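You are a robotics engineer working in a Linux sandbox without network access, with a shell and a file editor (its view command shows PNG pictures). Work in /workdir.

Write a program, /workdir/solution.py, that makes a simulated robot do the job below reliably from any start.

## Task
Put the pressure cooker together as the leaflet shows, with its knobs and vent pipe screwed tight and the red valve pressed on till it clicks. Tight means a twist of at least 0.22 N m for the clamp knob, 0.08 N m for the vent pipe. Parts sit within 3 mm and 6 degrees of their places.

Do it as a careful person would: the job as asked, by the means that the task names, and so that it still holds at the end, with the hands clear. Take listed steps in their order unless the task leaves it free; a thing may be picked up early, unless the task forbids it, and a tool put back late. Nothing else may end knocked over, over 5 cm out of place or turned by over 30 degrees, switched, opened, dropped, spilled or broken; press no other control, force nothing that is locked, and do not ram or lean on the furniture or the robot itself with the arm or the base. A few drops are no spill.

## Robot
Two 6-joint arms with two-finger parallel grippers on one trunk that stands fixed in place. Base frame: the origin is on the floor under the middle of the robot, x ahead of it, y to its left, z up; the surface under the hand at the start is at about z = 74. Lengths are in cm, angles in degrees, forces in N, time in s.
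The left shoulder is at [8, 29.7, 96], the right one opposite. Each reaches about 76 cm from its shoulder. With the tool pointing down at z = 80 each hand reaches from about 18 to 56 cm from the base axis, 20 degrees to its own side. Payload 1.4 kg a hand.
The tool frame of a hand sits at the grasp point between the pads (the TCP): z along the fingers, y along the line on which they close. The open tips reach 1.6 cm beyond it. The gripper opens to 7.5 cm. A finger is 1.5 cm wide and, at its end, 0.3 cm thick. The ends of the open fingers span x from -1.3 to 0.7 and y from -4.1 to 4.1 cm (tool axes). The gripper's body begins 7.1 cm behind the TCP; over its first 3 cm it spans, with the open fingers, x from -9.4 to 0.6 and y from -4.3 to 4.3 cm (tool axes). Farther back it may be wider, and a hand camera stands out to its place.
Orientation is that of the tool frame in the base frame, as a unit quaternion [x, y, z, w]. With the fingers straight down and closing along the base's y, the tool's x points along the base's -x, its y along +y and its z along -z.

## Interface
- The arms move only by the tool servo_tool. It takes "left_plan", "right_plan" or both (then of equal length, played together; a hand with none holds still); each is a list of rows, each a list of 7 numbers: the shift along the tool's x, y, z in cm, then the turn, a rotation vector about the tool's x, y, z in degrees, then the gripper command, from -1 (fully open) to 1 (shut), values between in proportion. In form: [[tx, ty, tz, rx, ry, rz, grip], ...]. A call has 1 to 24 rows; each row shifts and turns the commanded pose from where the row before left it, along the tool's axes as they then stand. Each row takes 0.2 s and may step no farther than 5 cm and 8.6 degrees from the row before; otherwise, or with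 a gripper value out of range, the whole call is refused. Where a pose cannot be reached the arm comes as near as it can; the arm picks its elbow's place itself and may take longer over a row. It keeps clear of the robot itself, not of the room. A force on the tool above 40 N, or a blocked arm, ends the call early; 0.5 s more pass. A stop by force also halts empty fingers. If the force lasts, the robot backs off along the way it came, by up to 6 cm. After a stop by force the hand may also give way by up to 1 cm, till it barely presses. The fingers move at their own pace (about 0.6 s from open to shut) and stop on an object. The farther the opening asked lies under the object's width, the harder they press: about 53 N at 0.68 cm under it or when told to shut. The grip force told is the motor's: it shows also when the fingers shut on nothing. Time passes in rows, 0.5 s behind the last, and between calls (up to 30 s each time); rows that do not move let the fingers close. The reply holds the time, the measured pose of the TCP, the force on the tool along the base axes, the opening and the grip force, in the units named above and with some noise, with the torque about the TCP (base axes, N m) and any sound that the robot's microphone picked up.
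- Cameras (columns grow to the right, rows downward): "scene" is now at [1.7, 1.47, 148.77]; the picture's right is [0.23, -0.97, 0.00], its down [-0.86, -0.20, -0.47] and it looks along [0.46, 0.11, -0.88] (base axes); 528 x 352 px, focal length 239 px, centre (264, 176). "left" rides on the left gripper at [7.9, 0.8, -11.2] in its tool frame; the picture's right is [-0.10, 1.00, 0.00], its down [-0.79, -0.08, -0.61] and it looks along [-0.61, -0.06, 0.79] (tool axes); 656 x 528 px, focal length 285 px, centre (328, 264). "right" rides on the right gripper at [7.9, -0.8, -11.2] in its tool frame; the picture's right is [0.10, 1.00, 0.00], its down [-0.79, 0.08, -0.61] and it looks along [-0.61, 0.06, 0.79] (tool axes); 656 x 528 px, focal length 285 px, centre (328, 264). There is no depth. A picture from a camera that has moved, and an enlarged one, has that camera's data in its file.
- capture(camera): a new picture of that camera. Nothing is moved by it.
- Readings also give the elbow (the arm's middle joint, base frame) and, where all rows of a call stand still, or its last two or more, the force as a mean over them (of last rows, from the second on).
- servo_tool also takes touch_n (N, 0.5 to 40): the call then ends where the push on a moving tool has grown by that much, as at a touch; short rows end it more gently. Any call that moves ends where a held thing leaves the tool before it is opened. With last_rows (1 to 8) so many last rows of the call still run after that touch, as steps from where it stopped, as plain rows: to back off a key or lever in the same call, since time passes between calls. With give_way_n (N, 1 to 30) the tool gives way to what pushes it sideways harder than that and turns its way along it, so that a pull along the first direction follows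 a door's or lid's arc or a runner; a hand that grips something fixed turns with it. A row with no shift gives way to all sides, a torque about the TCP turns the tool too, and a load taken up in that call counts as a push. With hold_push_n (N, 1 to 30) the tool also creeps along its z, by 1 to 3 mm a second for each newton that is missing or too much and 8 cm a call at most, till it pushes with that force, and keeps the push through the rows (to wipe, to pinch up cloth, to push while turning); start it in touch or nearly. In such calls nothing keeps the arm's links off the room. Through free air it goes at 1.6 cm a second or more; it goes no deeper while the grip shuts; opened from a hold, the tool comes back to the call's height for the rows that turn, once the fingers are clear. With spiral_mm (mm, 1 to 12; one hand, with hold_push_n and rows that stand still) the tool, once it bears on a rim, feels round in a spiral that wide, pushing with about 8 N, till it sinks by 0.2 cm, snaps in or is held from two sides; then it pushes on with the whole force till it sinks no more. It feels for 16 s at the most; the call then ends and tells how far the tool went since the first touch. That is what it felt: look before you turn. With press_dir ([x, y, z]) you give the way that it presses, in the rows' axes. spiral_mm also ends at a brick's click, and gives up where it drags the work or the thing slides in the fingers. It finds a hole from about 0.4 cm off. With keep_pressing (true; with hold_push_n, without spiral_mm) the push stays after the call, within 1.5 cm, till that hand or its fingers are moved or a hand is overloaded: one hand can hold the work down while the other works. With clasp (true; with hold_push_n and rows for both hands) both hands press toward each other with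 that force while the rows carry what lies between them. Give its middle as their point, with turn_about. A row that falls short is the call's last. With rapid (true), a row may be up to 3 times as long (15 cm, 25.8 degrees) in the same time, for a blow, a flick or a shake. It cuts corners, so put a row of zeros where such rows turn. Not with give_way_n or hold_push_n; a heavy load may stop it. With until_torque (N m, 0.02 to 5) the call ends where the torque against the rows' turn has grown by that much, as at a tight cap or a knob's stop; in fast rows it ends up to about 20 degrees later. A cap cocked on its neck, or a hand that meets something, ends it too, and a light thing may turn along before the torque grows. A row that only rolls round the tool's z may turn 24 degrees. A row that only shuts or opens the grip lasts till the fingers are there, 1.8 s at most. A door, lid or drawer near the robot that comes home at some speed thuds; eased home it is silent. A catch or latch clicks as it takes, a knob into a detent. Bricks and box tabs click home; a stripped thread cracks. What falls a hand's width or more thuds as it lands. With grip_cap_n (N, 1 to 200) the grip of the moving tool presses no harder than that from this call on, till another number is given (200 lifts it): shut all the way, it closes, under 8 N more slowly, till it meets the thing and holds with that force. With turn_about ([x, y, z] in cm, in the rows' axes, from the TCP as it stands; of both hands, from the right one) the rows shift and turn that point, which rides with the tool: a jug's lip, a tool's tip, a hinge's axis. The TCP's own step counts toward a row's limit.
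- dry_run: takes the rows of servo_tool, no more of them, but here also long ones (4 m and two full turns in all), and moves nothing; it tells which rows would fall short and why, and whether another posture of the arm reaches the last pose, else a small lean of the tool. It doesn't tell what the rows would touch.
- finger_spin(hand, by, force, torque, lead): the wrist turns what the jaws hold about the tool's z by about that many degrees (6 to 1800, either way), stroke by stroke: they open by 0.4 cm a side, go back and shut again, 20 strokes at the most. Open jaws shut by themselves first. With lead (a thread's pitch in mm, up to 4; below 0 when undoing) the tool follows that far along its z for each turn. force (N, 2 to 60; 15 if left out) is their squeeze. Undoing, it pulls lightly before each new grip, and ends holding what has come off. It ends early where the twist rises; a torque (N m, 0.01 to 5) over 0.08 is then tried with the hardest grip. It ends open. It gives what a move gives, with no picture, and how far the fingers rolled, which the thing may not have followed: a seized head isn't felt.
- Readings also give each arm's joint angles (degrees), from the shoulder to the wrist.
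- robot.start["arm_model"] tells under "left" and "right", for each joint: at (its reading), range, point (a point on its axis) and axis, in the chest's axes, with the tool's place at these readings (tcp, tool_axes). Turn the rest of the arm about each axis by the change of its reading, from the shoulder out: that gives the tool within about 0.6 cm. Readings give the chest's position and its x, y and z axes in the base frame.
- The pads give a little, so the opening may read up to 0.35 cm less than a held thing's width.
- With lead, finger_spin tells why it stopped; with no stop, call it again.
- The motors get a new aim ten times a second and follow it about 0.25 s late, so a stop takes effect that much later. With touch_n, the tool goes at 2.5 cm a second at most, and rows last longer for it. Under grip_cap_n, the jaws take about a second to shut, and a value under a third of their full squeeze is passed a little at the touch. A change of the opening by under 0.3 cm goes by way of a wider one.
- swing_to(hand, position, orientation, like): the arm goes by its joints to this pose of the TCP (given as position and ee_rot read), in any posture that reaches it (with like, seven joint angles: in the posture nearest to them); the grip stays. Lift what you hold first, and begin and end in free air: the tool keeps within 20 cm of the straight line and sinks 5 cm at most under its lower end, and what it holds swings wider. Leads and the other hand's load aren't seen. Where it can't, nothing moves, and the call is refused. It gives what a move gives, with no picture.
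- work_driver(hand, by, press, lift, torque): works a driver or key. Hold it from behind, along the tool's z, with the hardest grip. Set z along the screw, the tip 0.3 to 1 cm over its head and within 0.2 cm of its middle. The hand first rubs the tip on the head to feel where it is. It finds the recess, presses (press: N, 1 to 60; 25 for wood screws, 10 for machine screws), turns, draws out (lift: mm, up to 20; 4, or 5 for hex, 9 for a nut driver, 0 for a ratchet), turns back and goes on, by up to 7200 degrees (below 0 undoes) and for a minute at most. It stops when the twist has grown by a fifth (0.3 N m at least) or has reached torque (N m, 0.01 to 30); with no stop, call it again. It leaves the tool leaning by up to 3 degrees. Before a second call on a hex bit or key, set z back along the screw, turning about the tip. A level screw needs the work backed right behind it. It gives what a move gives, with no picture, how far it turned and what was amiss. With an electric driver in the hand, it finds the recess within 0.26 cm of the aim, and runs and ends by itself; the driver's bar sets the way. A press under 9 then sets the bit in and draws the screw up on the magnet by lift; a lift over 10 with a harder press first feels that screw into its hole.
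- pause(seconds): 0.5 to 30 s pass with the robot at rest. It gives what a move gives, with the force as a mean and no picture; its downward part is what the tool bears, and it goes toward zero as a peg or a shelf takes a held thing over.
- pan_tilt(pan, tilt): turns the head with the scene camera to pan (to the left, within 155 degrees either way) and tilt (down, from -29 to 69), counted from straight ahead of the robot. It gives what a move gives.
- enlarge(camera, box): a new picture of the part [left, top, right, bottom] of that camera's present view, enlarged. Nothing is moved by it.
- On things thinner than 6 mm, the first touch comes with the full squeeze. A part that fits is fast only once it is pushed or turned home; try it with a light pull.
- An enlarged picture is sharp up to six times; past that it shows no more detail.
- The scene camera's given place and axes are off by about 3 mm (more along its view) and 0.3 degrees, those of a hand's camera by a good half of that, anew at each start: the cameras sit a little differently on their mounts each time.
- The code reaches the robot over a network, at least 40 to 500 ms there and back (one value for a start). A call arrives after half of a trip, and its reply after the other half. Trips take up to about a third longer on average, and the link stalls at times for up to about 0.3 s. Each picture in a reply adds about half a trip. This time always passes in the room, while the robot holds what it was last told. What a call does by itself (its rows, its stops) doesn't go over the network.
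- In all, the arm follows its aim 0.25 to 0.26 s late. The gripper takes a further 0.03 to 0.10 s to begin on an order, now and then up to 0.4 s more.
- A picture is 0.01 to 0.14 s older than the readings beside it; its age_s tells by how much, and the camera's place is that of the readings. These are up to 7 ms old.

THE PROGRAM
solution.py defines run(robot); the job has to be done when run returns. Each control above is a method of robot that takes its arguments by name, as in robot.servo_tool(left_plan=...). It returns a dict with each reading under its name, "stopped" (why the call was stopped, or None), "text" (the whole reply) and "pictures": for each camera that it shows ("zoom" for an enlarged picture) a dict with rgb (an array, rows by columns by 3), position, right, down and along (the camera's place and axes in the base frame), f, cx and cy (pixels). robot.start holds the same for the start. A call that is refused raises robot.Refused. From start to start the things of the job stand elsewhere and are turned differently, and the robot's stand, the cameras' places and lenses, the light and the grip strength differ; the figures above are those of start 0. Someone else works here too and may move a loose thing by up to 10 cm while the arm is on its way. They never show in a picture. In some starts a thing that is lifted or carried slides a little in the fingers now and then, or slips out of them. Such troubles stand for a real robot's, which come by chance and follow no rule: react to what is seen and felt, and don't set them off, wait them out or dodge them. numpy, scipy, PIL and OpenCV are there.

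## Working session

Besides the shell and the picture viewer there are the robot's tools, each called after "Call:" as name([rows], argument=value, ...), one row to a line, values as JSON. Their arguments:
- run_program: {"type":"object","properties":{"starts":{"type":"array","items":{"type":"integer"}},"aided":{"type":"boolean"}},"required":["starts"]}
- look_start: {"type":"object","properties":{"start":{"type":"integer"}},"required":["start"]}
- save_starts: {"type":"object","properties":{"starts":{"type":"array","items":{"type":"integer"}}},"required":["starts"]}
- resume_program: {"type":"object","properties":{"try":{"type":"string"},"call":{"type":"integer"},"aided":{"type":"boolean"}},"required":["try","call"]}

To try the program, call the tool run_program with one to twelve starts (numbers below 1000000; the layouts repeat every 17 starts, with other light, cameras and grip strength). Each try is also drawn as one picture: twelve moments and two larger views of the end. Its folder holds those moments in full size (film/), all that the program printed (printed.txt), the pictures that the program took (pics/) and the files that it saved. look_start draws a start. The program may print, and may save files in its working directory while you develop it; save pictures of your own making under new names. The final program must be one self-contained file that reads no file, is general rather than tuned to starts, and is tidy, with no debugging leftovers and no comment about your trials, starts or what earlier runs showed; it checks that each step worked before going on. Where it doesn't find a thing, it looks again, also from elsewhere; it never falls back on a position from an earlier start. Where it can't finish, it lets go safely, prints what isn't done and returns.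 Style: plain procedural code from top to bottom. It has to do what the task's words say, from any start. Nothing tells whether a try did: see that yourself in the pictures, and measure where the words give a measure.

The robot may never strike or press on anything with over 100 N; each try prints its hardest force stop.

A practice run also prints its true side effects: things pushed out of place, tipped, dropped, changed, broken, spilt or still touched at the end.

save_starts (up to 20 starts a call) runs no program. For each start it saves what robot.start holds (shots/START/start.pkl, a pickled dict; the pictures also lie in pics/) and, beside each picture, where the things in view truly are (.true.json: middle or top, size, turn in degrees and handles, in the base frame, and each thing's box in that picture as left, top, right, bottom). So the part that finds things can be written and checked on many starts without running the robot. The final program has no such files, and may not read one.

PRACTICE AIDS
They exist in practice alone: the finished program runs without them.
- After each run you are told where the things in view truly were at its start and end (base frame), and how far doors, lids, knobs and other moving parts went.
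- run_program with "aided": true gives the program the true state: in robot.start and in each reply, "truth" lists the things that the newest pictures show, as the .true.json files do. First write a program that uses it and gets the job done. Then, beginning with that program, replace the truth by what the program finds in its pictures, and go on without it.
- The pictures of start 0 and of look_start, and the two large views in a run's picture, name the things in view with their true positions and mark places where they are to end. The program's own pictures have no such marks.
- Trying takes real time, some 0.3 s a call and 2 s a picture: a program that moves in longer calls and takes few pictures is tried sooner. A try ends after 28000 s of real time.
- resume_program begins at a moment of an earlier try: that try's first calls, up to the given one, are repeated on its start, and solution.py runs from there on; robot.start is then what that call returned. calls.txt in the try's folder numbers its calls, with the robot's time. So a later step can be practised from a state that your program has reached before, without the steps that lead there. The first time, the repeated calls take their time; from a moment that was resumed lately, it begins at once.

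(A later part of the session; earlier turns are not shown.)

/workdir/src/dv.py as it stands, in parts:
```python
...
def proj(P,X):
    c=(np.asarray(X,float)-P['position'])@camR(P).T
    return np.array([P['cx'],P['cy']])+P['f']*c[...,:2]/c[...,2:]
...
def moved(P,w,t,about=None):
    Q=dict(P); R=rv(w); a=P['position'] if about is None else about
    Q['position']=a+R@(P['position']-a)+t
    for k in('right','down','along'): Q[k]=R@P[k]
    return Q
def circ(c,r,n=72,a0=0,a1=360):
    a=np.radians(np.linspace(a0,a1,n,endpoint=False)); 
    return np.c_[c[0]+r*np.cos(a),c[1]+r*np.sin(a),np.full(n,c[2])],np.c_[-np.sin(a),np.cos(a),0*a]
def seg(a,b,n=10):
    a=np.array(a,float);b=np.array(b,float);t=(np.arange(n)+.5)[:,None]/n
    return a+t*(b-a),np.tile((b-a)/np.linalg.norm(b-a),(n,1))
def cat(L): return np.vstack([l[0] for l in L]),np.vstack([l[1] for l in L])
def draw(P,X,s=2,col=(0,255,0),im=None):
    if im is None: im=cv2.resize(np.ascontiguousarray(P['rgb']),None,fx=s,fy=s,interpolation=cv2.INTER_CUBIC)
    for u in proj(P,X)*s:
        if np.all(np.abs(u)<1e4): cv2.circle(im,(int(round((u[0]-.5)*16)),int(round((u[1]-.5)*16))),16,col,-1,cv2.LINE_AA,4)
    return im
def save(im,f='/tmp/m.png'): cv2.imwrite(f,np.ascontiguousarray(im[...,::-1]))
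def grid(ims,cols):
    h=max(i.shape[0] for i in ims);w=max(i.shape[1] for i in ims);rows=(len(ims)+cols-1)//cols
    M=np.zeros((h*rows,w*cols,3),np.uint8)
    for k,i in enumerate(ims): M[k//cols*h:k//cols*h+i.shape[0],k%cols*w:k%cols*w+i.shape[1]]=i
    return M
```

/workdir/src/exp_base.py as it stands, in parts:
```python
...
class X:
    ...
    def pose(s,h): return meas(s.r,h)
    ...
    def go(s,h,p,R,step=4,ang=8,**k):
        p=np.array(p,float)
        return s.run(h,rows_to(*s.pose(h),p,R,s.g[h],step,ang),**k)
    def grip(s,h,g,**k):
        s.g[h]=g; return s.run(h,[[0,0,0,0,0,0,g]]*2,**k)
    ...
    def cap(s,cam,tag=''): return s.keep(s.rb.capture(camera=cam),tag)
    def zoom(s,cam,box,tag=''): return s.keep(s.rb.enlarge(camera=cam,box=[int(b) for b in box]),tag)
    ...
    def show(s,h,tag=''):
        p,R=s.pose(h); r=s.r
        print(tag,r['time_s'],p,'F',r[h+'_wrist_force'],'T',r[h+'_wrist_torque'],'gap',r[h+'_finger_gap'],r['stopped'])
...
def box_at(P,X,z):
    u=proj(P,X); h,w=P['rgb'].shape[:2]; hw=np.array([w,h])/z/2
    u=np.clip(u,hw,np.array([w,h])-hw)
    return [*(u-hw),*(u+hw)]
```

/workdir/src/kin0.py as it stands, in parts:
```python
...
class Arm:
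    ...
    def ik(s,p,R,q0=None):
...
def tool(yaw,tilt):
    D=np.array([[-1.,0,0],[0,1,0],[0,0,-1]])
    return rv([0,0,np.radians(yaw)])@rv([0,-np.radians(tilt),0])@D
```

```bash
cd /workdir; cat >> src/dv.py <<'E'
def prep(P,sig=0.7):
    if 'img' not in P: P['img']=cv2.GaussianBlur(np.log(P['rgb'].astype(np.float32)+12),(0,0),sig)
    return P['img']
def sample(img,u):
    sh=u.shape[:-1]; u=(u.reshape(-1,u.shape[-2],2)-.5).astype(np.float32)
    return cv2.remap(img,u[...,0],u[...,1],cv2.INTER_LINEAR,borderMode=cv2.BORDER_REPLICATE).reshape(*sh,-1)
def normals(P,X,T):
    u=proj(P,X); t=proj(P,X+.01*T)-u; t/=np.linalg.norm(t,axis=1)[:,None]+1e-12
    return u,np.c_[-t[:,1],t[:,0]],t
def visible(P,X,u):
    h,w=P['rgb'].shape[:2]
    ok=((X-P['position'])@P['along']>3)&(u[:,0]>3)&(u[:,0]<w-3)&(u[:,1]>3)&(u[:,1]<h-3)
    if 'mask' in P:
        ui=np.clip(u,0,[w-1,h-1]).astype(int); ok&=~P['mask'][ui[:,1],ui[:,0]]
    return ok
def profiles(P,u,n,t,reach,step=.5):
    s=np.arange(-reach-step,reach+step*1.5,step)
    img=prep(P); pr=sum(sample(img,u[:,None]+s[None,:,None]*n[:,None]+k*t[:,None]) for k in(-1.2,0,1.2))/3
    g=np.linalg.norm(pr[:,2:]-pr[:,:-2],axis=2)/(2*step)
    return s[1:-1],g
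def fit(model,th,sig,sched=(16,10,6,4,3,2,1.5,1.2,1,1),th0=None):
    """model(th)-> list of (P,X,T)"""
    th=np.array(th,float); th0=th.copy() if th0 is None else np.array(th0,float); sig=np.array(sig,float)
    for sg in sched:
        A=[];b=[];W=[];base=model(th); d=[model(th+np.eye(len(th))[k]*sig[k]*1e-3) for k in range(len(th))]
        info=[]
        for j,(P,X,T) in enumerate(base):
            u,n,t=normals(P,X,T); ok=visible(P,X,u)
            if ok.sum()<1: continue
            Jm=np.stack([((proj(dk[j][0],dk[j][1])-u)*n).sum(1)/1e-3 for dk in d],1)[ok]
            s,g=profiles(P,u[ok],n[ok],t[ok],max(3,2.2*sg))
            pk=(g[:,1:-1]>=g[:,:-2])&(g[:,1:-1]>g[:,2:])
            den=g[:,:-2]-2*g[:,1:-1]+g[:,2:]; off=s[1:-1]+.25*(g[:,:-2]-g[:,2:])/np.where(den<-1e-9,den,-1e9)
            st=np.clip(g[:,1:-1]-.025,0,.12)/.12*pk
            info.append((Jm,off,st))
        dx=np.zeros(len(th))
        for it in range(6):
            H=np.eye(len(th));gr=-( (th-th0)/sig+dx);sc=0;N=0
            for Jm,off,st in info:
                r=off-(Jm@dx)[:,None]; w=st*np.exp(-.5*(r/sg)**2); ws=w.sum(1)
                rb=(w*r).sum(1)/(ws+1e-9); wt=ws/(ws+.15)/sg**2*.5
                H+=Jm.T@(Jm*wt[:,None]);gr+=Jm.T@(wt*rb); sc+=(ws/(ws+.15)).sum();N+=len(ws)
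            dx+=np.linalg.solve(H,gr)
        th=th+dx*sig
    return th,sc/max(N,1),np.sqrt(np.diag(np.linalg.inv(H)))*sig
def finger_mask(P):
    g=cv2.GaussianBlur(P['rgb'].max(2),(0,0),1); m=np.zeros(g.shape,np.uint8)
    cv2.fillPoly(m,[np.array([(252,224),(264,232),(264,390),(328,390),(328,350),(408,346),(394,212),(408,212),(555,355),(520,528),(180,528),(122,358)])],1)
    return m>0
E
cat > cal1.py <<'E'
import sys; sys.path.insert(0,'/workdir/src')
from dv import *
out={}
for run in sys.argv[1:]:
    D=pickle.load(open(f'/workdir/runs/{run}/log.pkl','rb'));L=D['log']
    T={o['name']:np.array(o['centre']) for o in D['start']['truth']}
    p=T['pressure cooker pot'][:2];b=T['draining board'][:2];l=T['pressure cooker lid'][:2];k=T['steamer basket'][:2];r=T['sealing ring'][:2]
    c=[np.r_[b+[sx*17,sy*44],75.2] for sx,sy in((1,1),(1,-1),(-1,-1),(-1,1))]
    M=[seg(c[i],c[(i+1)%4],60) for i in range(4)]+[circ([*p,84.7],9.1),circ([*p,84.4],7.6),circ([*l,75.6],8.9),circ([*k,79.2],7.2),circ([*r,76.8],8.6),circ([*r,76.8],7.8)]
    for s in(-1,1):
        M+=[circ([l[0],l[1]+s*10.5,75.6],.55,10),seg([l[0]-1.5,l[1]+s*12,75.6],[l[0]+1.5,l[1]+s*12,75.6],5)]+[seg([l[0]+a,l[1]+s*9,75.6],[l[0]+a,l[1]+s*12,75.6],5) for a in(-1.5,1.5)]
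    Xm,Tm=cat(M); ims=[];res=[];prev=np.zeros(6)
    for e in L:
        if e['tag']!='cal': continue
        P=e['pic'];P['mask']=finger_mask(P);prep(P); tcp=np.array(e['r']['left_position'])
        Rt=Rot.from_quat(e['r']['left_ee_rot']).as_matrix()
        def model(th): return [(moved(P,Rt@th[:3],th[3:],tcp),Xm,Tm)]
        sig=[.06]*3+[.7]*3
        rs=np.random.RandomState(0)
        c=[fit(model,t0,sig,th0=np.zeros(6)) for t0 in [prev]+[np.r_[rs.randn(3)*.05,0,0,0] for i in range(7)]]
        th,sc,sd=max(c,key=lambda x:x[1]);prev=th
        print(np.degrees(th[:3]),th[3:],round(sc,2),np.degrees(sd[:3]),e['r']['left_joint angles'])
        res.append((e['r'],P,model(th)[0][0],sc))
        ims.append(draw(model(th)[0][0],Xm,1)[:380])
    save(grid(ims[1::2],3),f'/tmp/{run}.png')
    pickle.dump((D['start'],res),open(f'/tmp/{run}.pkl','wb'))
E
time python3 cal1.py 005_start4 005_start2
```

```text
[-0.37 -0.06 -4.15] [-0.2   0.82 -0.56] 0.79 [0.07 0.12 0.07] [44.6, 26.3, 0.0, 68.4, 85.4, 89.9, 14.2]
[-1.42  0.78 -3.94] [-0.4   0.49 -0.44] 0.76 [0.06 0.1  0.05] [34.4, 20.4, 0.0, 80.7, 64.5, 91.4, 4.8]
[-0.26  0.49 -3.79] [-0.58  0.73 -0.61] 0.75 [0.08 0.06 0.07] [22.7, 8.5, 0.0, 103.2, 43.3, 72.5, -33.6]
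[ 0.87 -0.68 -2.25] [-0.15  1.18 -0.92] 0.69 [0.05 0.07 0.04] [44.0, 22.8, 0.0, 88.5, 45.6, 109.8, 39.3]
[-1.11 -1.57 -3.84] [-0.16  0.39 -0.61] 0.67 [0.06 0.08 0.04] [49.9, 33.3, 0.0, 71.9, 66.2, 118.6, 73.1]
[ 1.33 -0.33 -2.61] [-0.03  0.65 -1.15] 0.67 [0.07 0.07 0.04] [23.2, 3.3, 0.0, 120.4, 12.0, 85.8, -4.7]
[-0.05  0.06 -3.75] [-0.12  0.8  -1.01] 0.66 [0.07 0.07 0.05] [29.9, -10.7, 0.0, 138.7, 7.2, 89.6, -0.6]
[-1.31 -0.25 -4.23] [-1.43  0.61 -0.5 ] 0.75 [0.11 0.06 0.06] [10.3, 18.0, 0.0, 87.9, 68.2, 75.3, -68.5]
[ 0.13  0.19 -4.02] [-0.35  0.46 -0.13] 0.72 [0.06 0.1  0.04] [9.1, 10.6, 0.0, 93.4, 66.1, 91.9, 8.3]
[-0.89 -0.72 -4.24] [ 0.    0.16 -0.11] 0.69 [0.11 0.13 0.12] [16.5, 13.2, 0.0, 89.7, 72.9, 98.9, 66.7]
[ 0.25  1.28 -4.51] [-0.48  0.25 -0.06] 0.72 [0.15 0.13 0.12] [-5.8, 7.9, 0.0, 115.2, 36.7, 88.5, -5.2]
[-1.97  2.4  -4.72] [-0.12 -0.36 -0.04] 0.67 [0.16 0.13 0.1 ] [-5.1, 12.9, 0.0, 121.9, 10.5, 87.2, -4.6]
[-1.57 -0.84 -3.2 ] [-0.11 -0.05 -0.58] 0.65 [0.21 0.14 0.14] [9.6, 16.5, 0.0, 114.1, 28.5, 111.5, 45.3]
[ 1.14  2.86 -4.86] [ 0.24 -0.21  0.37] 0.68 [0.06 0.1  0.04] [-19.6, 19.3, 0.0, 109.2, 34.6, 65.1, -55.2]
[ 0.4   0.88 -4.34] [0.16 0.35 0.05] 0.71 [0.12 0.15 0.12] [-5.6, 17.2, 0.0, 113.7, 49.3, 89.6, -6.2]
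[-0.37 -1.72 -3.5 ] [ 0.34  0.4  -1.29] 0.68 [0.05 0.08 0.05] [19.6, 22.0, 0.0, 113.0, 45.5, 89.8, -0.4]
[ 2.13  0.64 -4.51] [-0.09  0.66  0.25] 0.76 [0.2  0.16 0.17] [26.0, 20.2, 0.0, 115.9, 43.9, 90.2, -43.6]
[-2.76  0.38 -4.57] [ 0.41 -0.98  0.37] 0.65 [0.15 0.19 0.13] [13.2, 16.2, 0.0, 115.2, 48.2, 90.2, 52.6]
[ 0.12 -0.89  3.39] [-0.43  0.13 -0.56] 0.77 [0.07 0.09 0.05] [35.8, 33.7, 0.0, 61.2, 70.2, 91.2, 5.9]
[ 0.04 -1.64  4.28] [-0.06  0.33 -0.65] 0.74 [0.09 0.06 0.08] [25.4, 18.2, 0.0, 90.5, 46.4, 74.3, -31.2]
[ 1.64 -0.96  3.6 ] [-0.41  0.62 -1.  ] 0.72 [0.06 0.07 0.04] [44.1, 33.8, 0.0, 71.7, 50.7, 110.0, 39.2]
[ 0.41 -0.2   2.92] [-0.7   0.31 -0.9 ] 0.65 [0.06 0.08 0.05] [49.7, 48.5, 0.0, 46.4, 76.7, 118.6, 72.7]
[ 2.39 -1.5   4.8 ] [ 0.03  0.53 -0.67] 0.68 [0.07 0.07 0.05] [25.5, 13.3, 0.0, 109.4, 12.8, 87.5, -3.0]
[ 1.05 -1.52  3.77] [-0.24  0.57 -0.65] 0.65 [0.07 0.07 0.05] [32.5, 0.1, 0.0, 128.9, 6.1, 91.4, 1.1]
[-1.51 -1.64  3.52] [-0.46  0.32 -0.17] 0.73 [0.11 0.06 0.06] [14.6, 27.8, 0.0, 73.9, 71.3, 75.9, -63.9]
[ 1.78 -1.21  3.38] [-0.45  0.52 -0.27] 0.71 [0.06 0.1  0.05] [13.1, 20.3, 0.0, 81.0, 69.2, 92.3, 12.3]
[0.9  0.35 2.71] [-0.51 -0.11 -0.21] 0.69 [0.09 0.12 0.1 ] [20.3, 23.3, 0.0, 76.0, 76.7, 99.3, 70.1]
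[ 1.44 -0.21  2.69] [-0.5   0.54  0.09] 0.67 [0.13 0.12 0.11] [0.6, 15.0, 0.0, 106.7, 39.0, 91.0, 0.8]
[-0.32  1.01  2.91] [-0.25  0.03  0.26] 0.64 [0.15 0.13 0.1 ] [0.6, 19.7, 0.0, 112.8, 12.3, 90.3, 0.7]
[2.11 0.48 2.95] [-0.79  0.68 -0.07] 0.6 [0.23 0.11 0.12] [14.1, 24.4, 0.0, 102.6, 33.4, 113.6, 49.3]
[0.85 0.28 2.98] [0.36 0.2  0.23] 0.68 [0.07 0.11 0.04] [-12.5, 24.1, 0.0, 103.1, 33.4, 67.3, -47.7]
[ 1.81 -0.82  2.81] [ 0.    0.63 -0.21] 0.66 [0.08 0.12 0.07] [0.2, 23.1, 0.0, 105.9, 50.7, 89.3, -0.7]
[ 1.42 -2.74  3.68] [ 0.4   0.4  -1.54] 0.69 [0.06 0.09 0.05] [22.8, 31.2, 0.0, 99.0, 50.1, 89.7, 3.0]
[-1.45 -0.91  2.5 ] [-0.03  0.23 -0.87] 0.76 [0.18 0.11 0.12] [28.5, 28.8, 0.0, 102.6, 49.1, 90.4, -41.2]
[ 0.8  -0.61  2.78] [-0.47 -0.09 -0.23] 0.72 [0.09 0.16 0.12] [17.2, 24.6, 0.0, 103.3, 51.9, 90.3, 56.8]
real	0m28.167s
user	0m23.084s
sys	0m5.303s
```

View /tmp/005_start4.png

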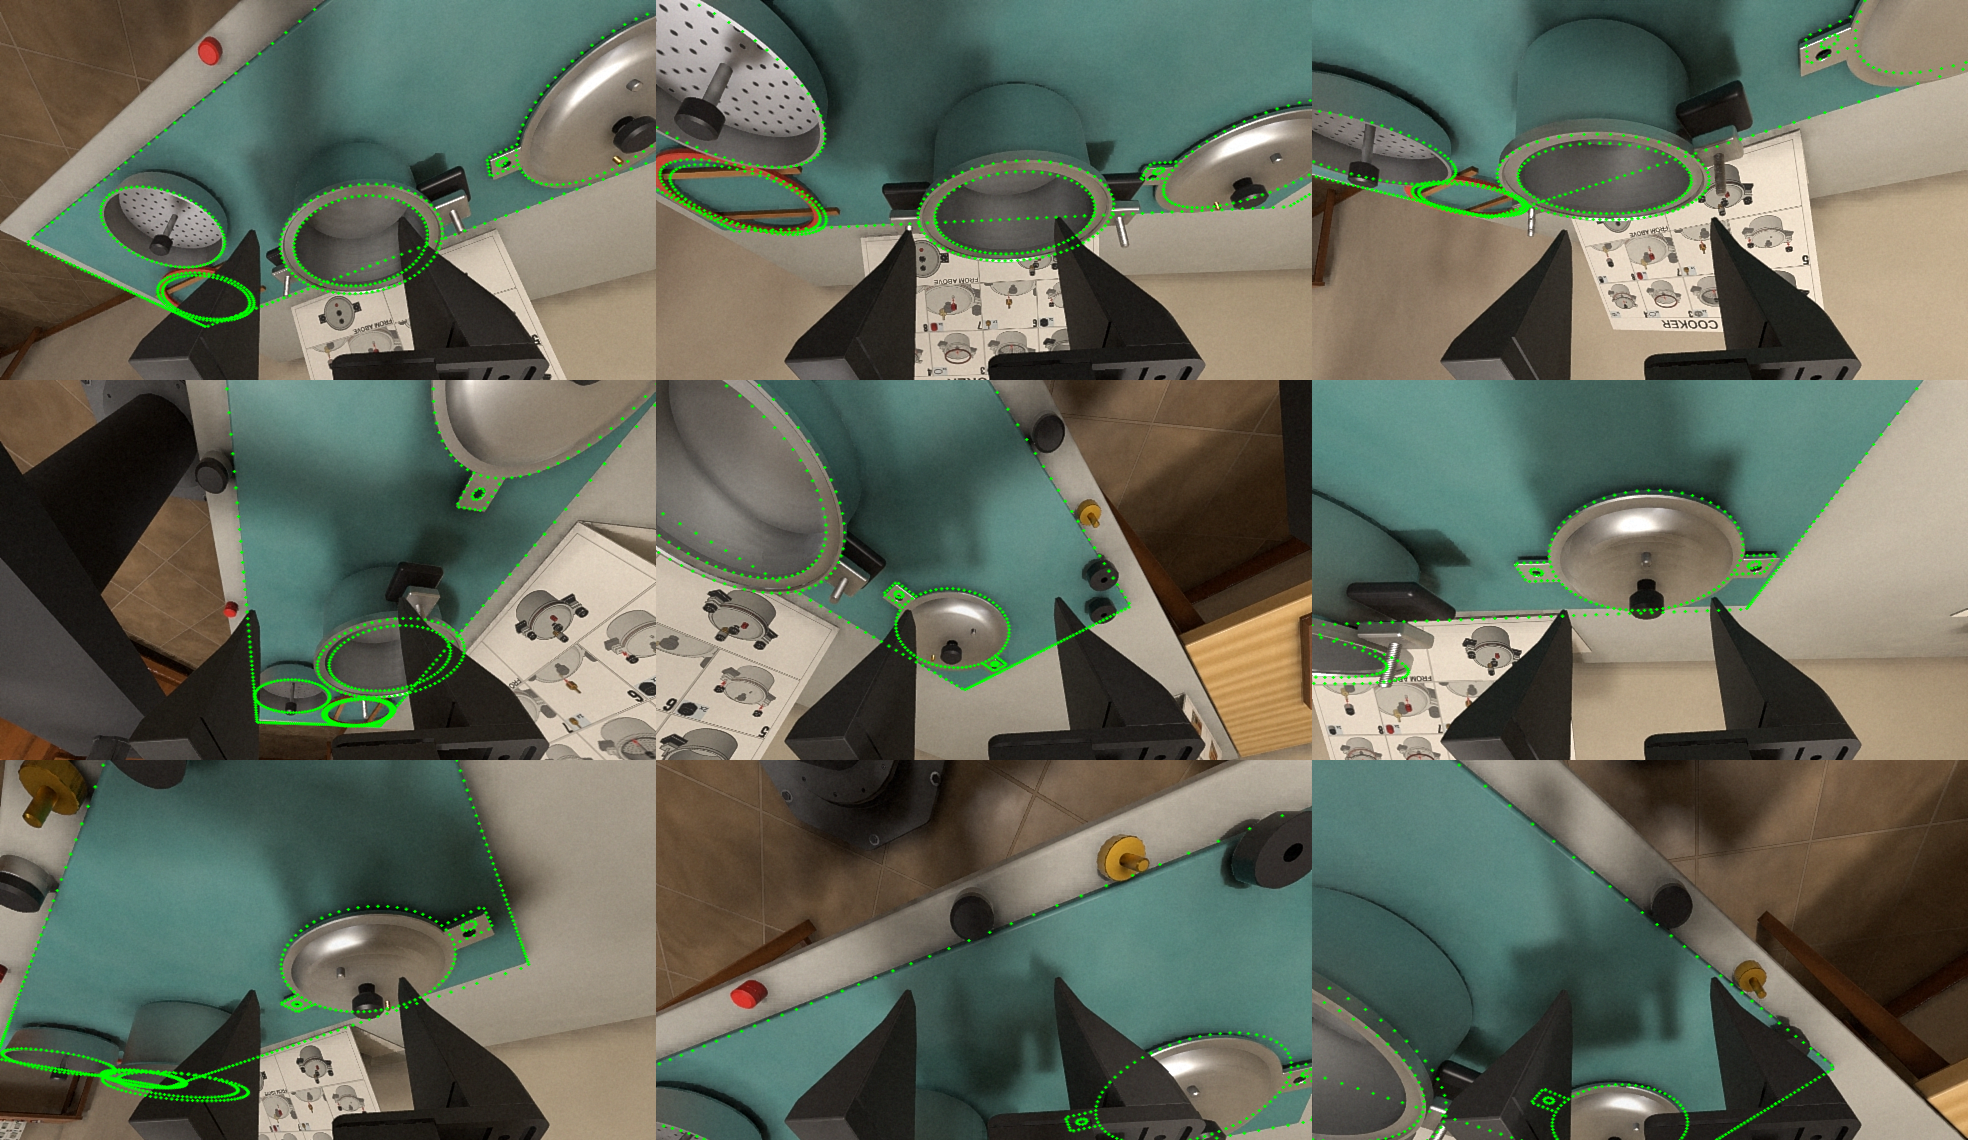

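```bash
cd /workdir; cat src/kin0.py src/exp_base.py > solution.py; cat >> solution.py <<'E'
def run(robot):
    x=X(robot); t0=time.time()
    T={o['name']:np.array(o['centre']) for o in robot.start['truth']}
    pot=T['pressure cooker pot']; lid=T['pressure cooker lid']
    h='left'
    def look(h,target,yaw,tilt,dist,z,tag,up=22):
        R=tool(yaw,tilt); c=np.array([7.9,.8 if h=='left' else -.8,-11.2])
        a=np.radians(37.6-up); d=np.array([-np.sin(a),0,np.cos(a)])
        p=np.array(target)-R@(c+d*dist)
        q,e=x.arm[h].ik(p,R,[0,30,90,60,90,0])
        if e>0.1 or p[2]<80: print('skip',tag,p,e); return
        x.go(h,p,R); P=x.cap(h,'cal'); 
        if z>1: x.zoom(h,box_at(P,target,z),tag)
    if abs(pot[0]-48)<.1 and T['pressure weight'][2]<76:
        x.go('right',[26,-30,101],tool(0,0))
        x.go(h,[28,25,99],tool(0,0))
        look(h,[pot[0],pot[1]+10,85],-10,30,20,3,'stud')
        look(h,[pot[0],pot[1]+10,85],-10,55,18,3,'stud')
        look(h,[pot[0],pot[1]+10,85],-60,20,20,3,'stud')
        look(h,[pot[0],pot[1],85],-30,10,26,2,'pot')
        look(h,[pot[0],pot[1],82],-30,50,26,1.5,'pot')
        look(h,[lid[0],lid[1],77],0,15,26,2,'lid')
        look(h,[lid[0],lid[1],77],10,50,24,2,'lid')
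        look(h,[lid[0],lid[1]-10.5,76],10,35,20,4,'lid')
        look(h,[lid[0],lid[1],78],40,45,22,3,'lid')
        x.go(h,[35,35,92],tool(0,10))
        x.go(h,lid+[-3,0,8],tool(0,25)); x.go(h,[lid[0],lid[1],80.2],tool(0,25)); x.grip(h,1); x.show(h,'lid'); x.cap(h,'held')
        x.go(h,lid+[0,0,4],tool(0,25)); x.r=robot.pause(seconds=1); x.show(h,'lid up'); x.cap(h,'held')
        x.go(h,lid+[-2,0,20],tool(0,35));x.r=robot.pause(seconds=1); x.show(h,'lid up'); x.cap(h,'held')
        x.go(h,[46,14,104],tool(-20,35)); x.go('right',[36,-8,94],tool(50,55)); P=x.cap('right','under'); x.zoom('right',box_at(P,x.pose(h)[0]-[0,0,4],2),'under')
    else:
        x.go('right',[26,-20,101],tool(0,0)); x.go('right',[38,-6,95],tool(80,55))
        for o in robot.start['truth']:
            if max(o['size'])>5: continue
            c=np.array(o['centre']); yaw=np.degrees(np.arctan2(c[1]-30,c[0]-6))
            x.go(h,c+[0,0,9],tool(yaw,10)); x.go(h,c+[0,0,4],tool(yaw,10)); P=x.cap(h,'small'); x.zoom(h,box_at(P,c,3),o['name'])
            x.go(h,[c[0],c[1],o['foot_top_z'][0]+2.3],tool(yaw,10)); x.grip(h,1); x.show(h,o['name']); p0=x.pose(h)[0]
            x.go(h,c+[0,0,9],tool(yaw,10)); x.zoom(h,box_at(x.cap(h,'held'),x.pose(h)[0],3),'held')
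            x.go(h,[36,8,98],tool(-40,20));  P=x.cap('right','under'); x.zoom('right',box_at(P,x.pose(h)[0],4),'under')
            x.go(h,[36,6,103],tool(-40,50));  P=x.cap('right','under'); x.zoom('right',box_at(P,x.pose(h)[0],4),'under')
            x.go(h,c+[0,0,9],tool(yaw,10)); x.go(h,p0+[0,0,.1],tool(yaw,10)); x.grip(h,-1); x.go(h,c+[0,0,9],tool(yaw,10))
    x.save()
E
```

```text
(no output)
```

Call:
run_program(starts=[6,2], aided=true)

```text
start 6: the program ran to its end; ended at 34 s after 41 calls; force stops 0; side effects: cooker lid is still touched; picture: runs/006_start6/film.png
truly, at the start (base frame, cm): pressure cooker pot middle [48.0, 8.6, 81.5], turned -90.0 degrees; steamer basket middle [37.0, -13.4, 79.1], turned -90.0 degrees; sealing ring middle [53.5, -25.4, 76.4], turned -90.0 degrees; pressure cooker lid middle [52.5, 37.1, 77.9], turned -90.0 degrees; pressure weight middle [27.5, 15.1, 75.4], turned 175.0 degrees; clamp knob middle [31.3, 45.5, 76.5], turned 147.0 degrees; clamp knob middle [27.6, 34.7, 75.6], turned 125.0 degrees; vent pipe middle [27.4, 26.1, 76.0], turned -28.0 degrees; safety valve middle [33.1, 32.4, 76.1], turned 123.0 degrees; draining board middle [46.0, 6.6, 75.0], turned -90.0 degrees
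truly, at the end (base frame, cm): pressure cooker pot middle [48.0, 8.6, 81.5], turned -91.0 degrees; steamer basket middle [37.0, -13.4, 79.1], turned -90.0 degrees; sealing ring middle [53.5, -25.4, 76.4], turned -90.0 degrees; pressure cooker lid middle [46.0, 13.8, 101.5], turned -110.0 degrees; pressure weight middle [27.5, 15.1, 75.4], turned 175.0 degrees; clamp knob middle [31.3, 45.5, 76.5], turned 147.0 degrees; clamp knob middle [27.6, 34.7, 75.6], turned 125.0 degrees; vent pipe middle [27.4, 26.1, 76.0], turned -28.0 degrees; safety valve middle [33.1, 32.4, 76.1], turned 123.0 degrees; draining board middle [46.0, 6.6, 75.0], turned -90.0 degrees; cooker leaflet middle [75.7, 4.4, 87.3], turned -90.0 degrees
skip pot [46.29  8.66 98.79] 3.449987343305252
lid 23.3 [52.56 37.08 80.3 ] F [0.4, 0.7, 2.4] T [-0.02, 0.03, -0.02] gap 3.13 None
lid up 25.7 [52.04 37.06 81.21] F [2.0, -0.5, -4.4] T [-0.02, -0.02, 0.01] gap 3.13 None
lid up 28.9 [49.95 37.07 97.62] F [1.1, 0.4, -3.4] T [-0.02, 0.01, -0.02] gap 3.13 None

start 2: the program ran to its end; ended at 82 s after 97 calls; force stops 0; side effects: none; picture: runs/006_start2/film.png
truly, at the start (base frame, cm): pressure cooker pot middle [55.0, 1.6, 81.5], turned -90.0 degrees; steamer basket middle [44.0, -20.4, 79.1], turned -90.0 degrees; sealing ring middle [60.5, -32.4, 76.4], turned -90.0 degrees; pressure cooker lid middle [59.5, 30.1, 77.9], turned -90.0 degrees; pressure weight middle [38.3, 36.4, 76.6], turned -122.0 degrees; clamp knob middle [40.0, 43.3, 76.5], turned 18.0 degrees; clamp knob middle [36.3, 21.4, 76.5], turned 50.0 degrees; vent pipe middle [39.4, 15.5, 77.2], turned -22.0 degrees; safety valve middle [37.5, 11.6, 76.1], turned 140.0 degrees; draining board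 middle [53.0, -0.4, 75.0], turned -90.0 degrees
truly, at the end (base frame, cm): pressure cooker pot middle [55.0, 1.6, 81.5], turned -90.0 degrees; steamer basket middle [44.0, -20.4, 79.1], turned -90.0 degrees; sealing ring middle [60.5, -32.4, 76.4], turned -90.0 degrees; pressure cooker lid middle [59.5, 30.1, 77.9], turned -90.0 degrees; pressure weight middle [37.9, 36.3, 76.6], turned -121.0 degrees; clamp knob middle [36.3, 21.6, 76.5], turned 50.0 degrees; vent pipe middle [39.6, 16.9, 77.2], turned -23.0 degrees; safety valve middle [36.9, 12.1, 76.1], turned 149.0 degrees; draining board middle [53.0, -0.4, 75.0], turned -90.0 degrees
pressure weight 9.8 [38.27 36.33 77.45] F [0.0, -0.2, 2.1] T [-0.03, 0.03, -0.01] gap 2.73 None
clamp knob 25.8 [40.23 43.27 77.53] F [-1.3, 0.2, 2.1] T [-0.03, 0.0, -0.03] gap 3.51 None
clamp knob 42.9 [36.45 21.44 77.37] F [-0.8, 0.0, 0.5] T [0.01, 0.02, 0.0] gap 3.43 None
vent pipe 57.9 [39.14 15.49 77.48] F [-0.5, 1.0, 8.3] T [-0.03, -0.02, 0.0] gap 2.21 None
safety valve 72.7 [37.48 11.9  77.52] F [0.2, 0.0, 2.0] T [0.05, 0.0, 0.0] gap 1.79 None
```

```bash
cd /workdir; cat > showlog.py <<'E'
import sys; sys.path.insert(0,'/workdir/src')
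from dv import *
L=pickle.load(open(f'/workdir/runs/{sys.argv[1]}/log.pkl','rb'))['log']
ims=[]
for i,e in enumerate(L):
    if eval(sys.argv[2],dict(i=i,tag=e['tag'],z=e['pic']['f']>300)):
        im=np.ascontiguousarray(e['pic']['rgb'][::-1,::-1] if e['pic']['rgb'].shape[0]>400 else e['pic']['rgb']); im=(255*(im/255.)**.7).astype(np.uint8); s=float(sys.argv[4]); im=cv2.resize(im,None,fx=s,fy=s,interpolation=cv2.INTER_AREA)
        cv2.putText(im,f"{i} {e['tag']}",(3,14),0,.5,(255,255,0)); ims.append(im)
save(grid(ims,int(sys.argv[3])))
E
python3 showlog.py 006_start6 z 3 1
```

```text
(no output)
```

View /tmp/m.png

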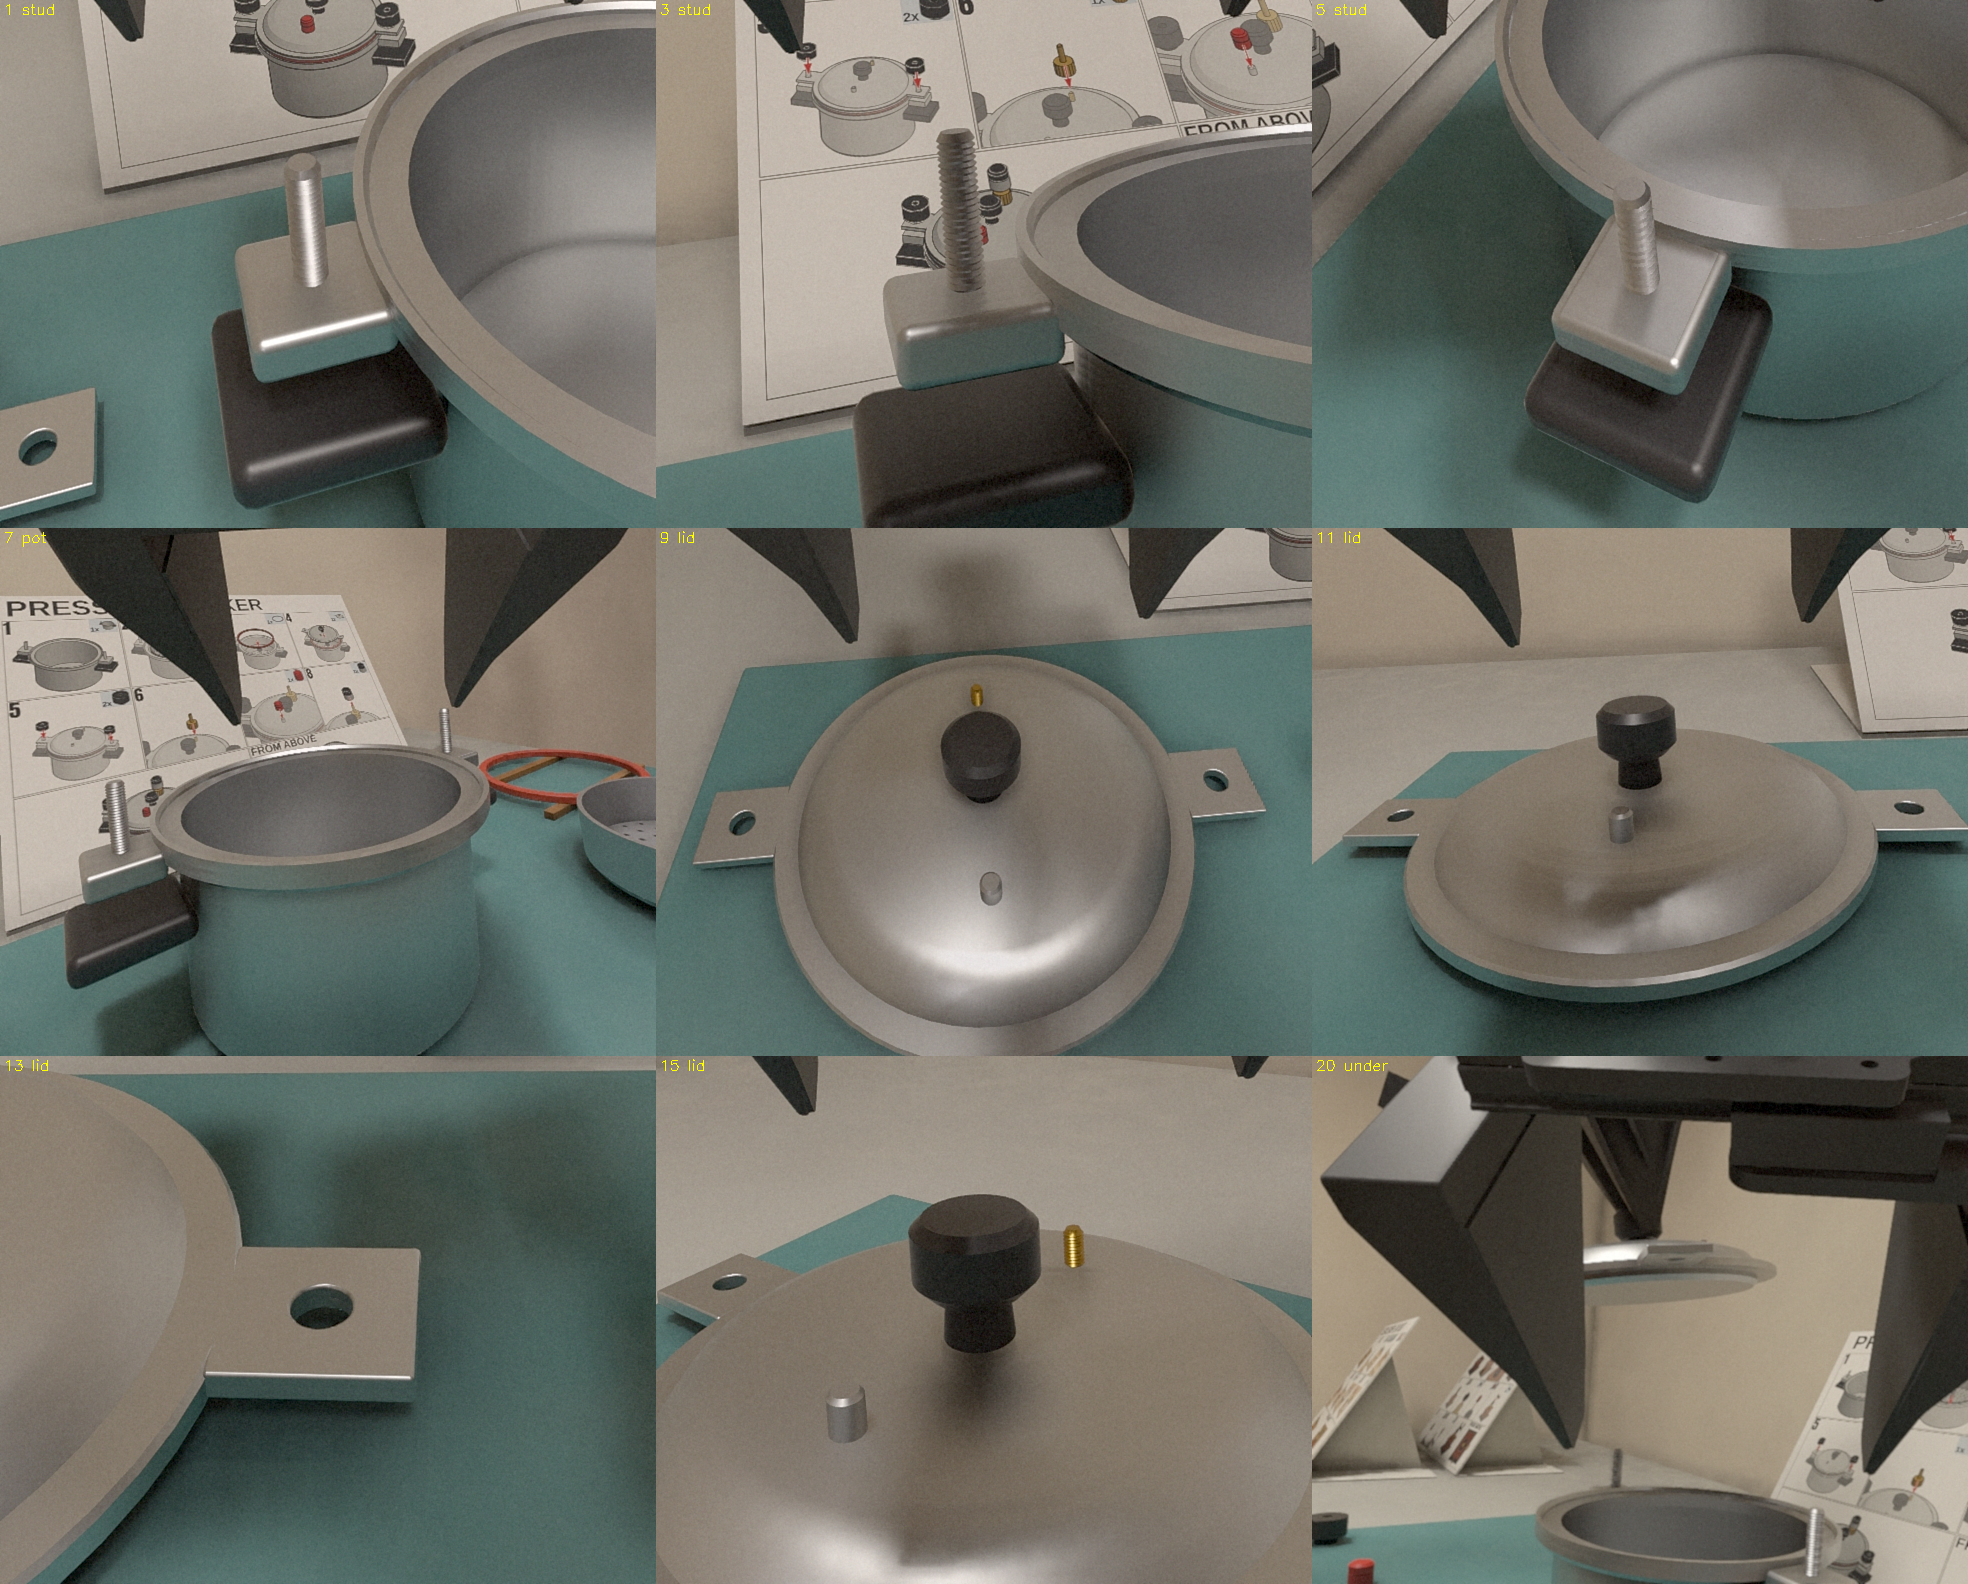

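```bash
cd /workdir; python3 showlog.py 006_start2 "z and not 16<=i<24" 4 0.74
```

```text
(no output)
```

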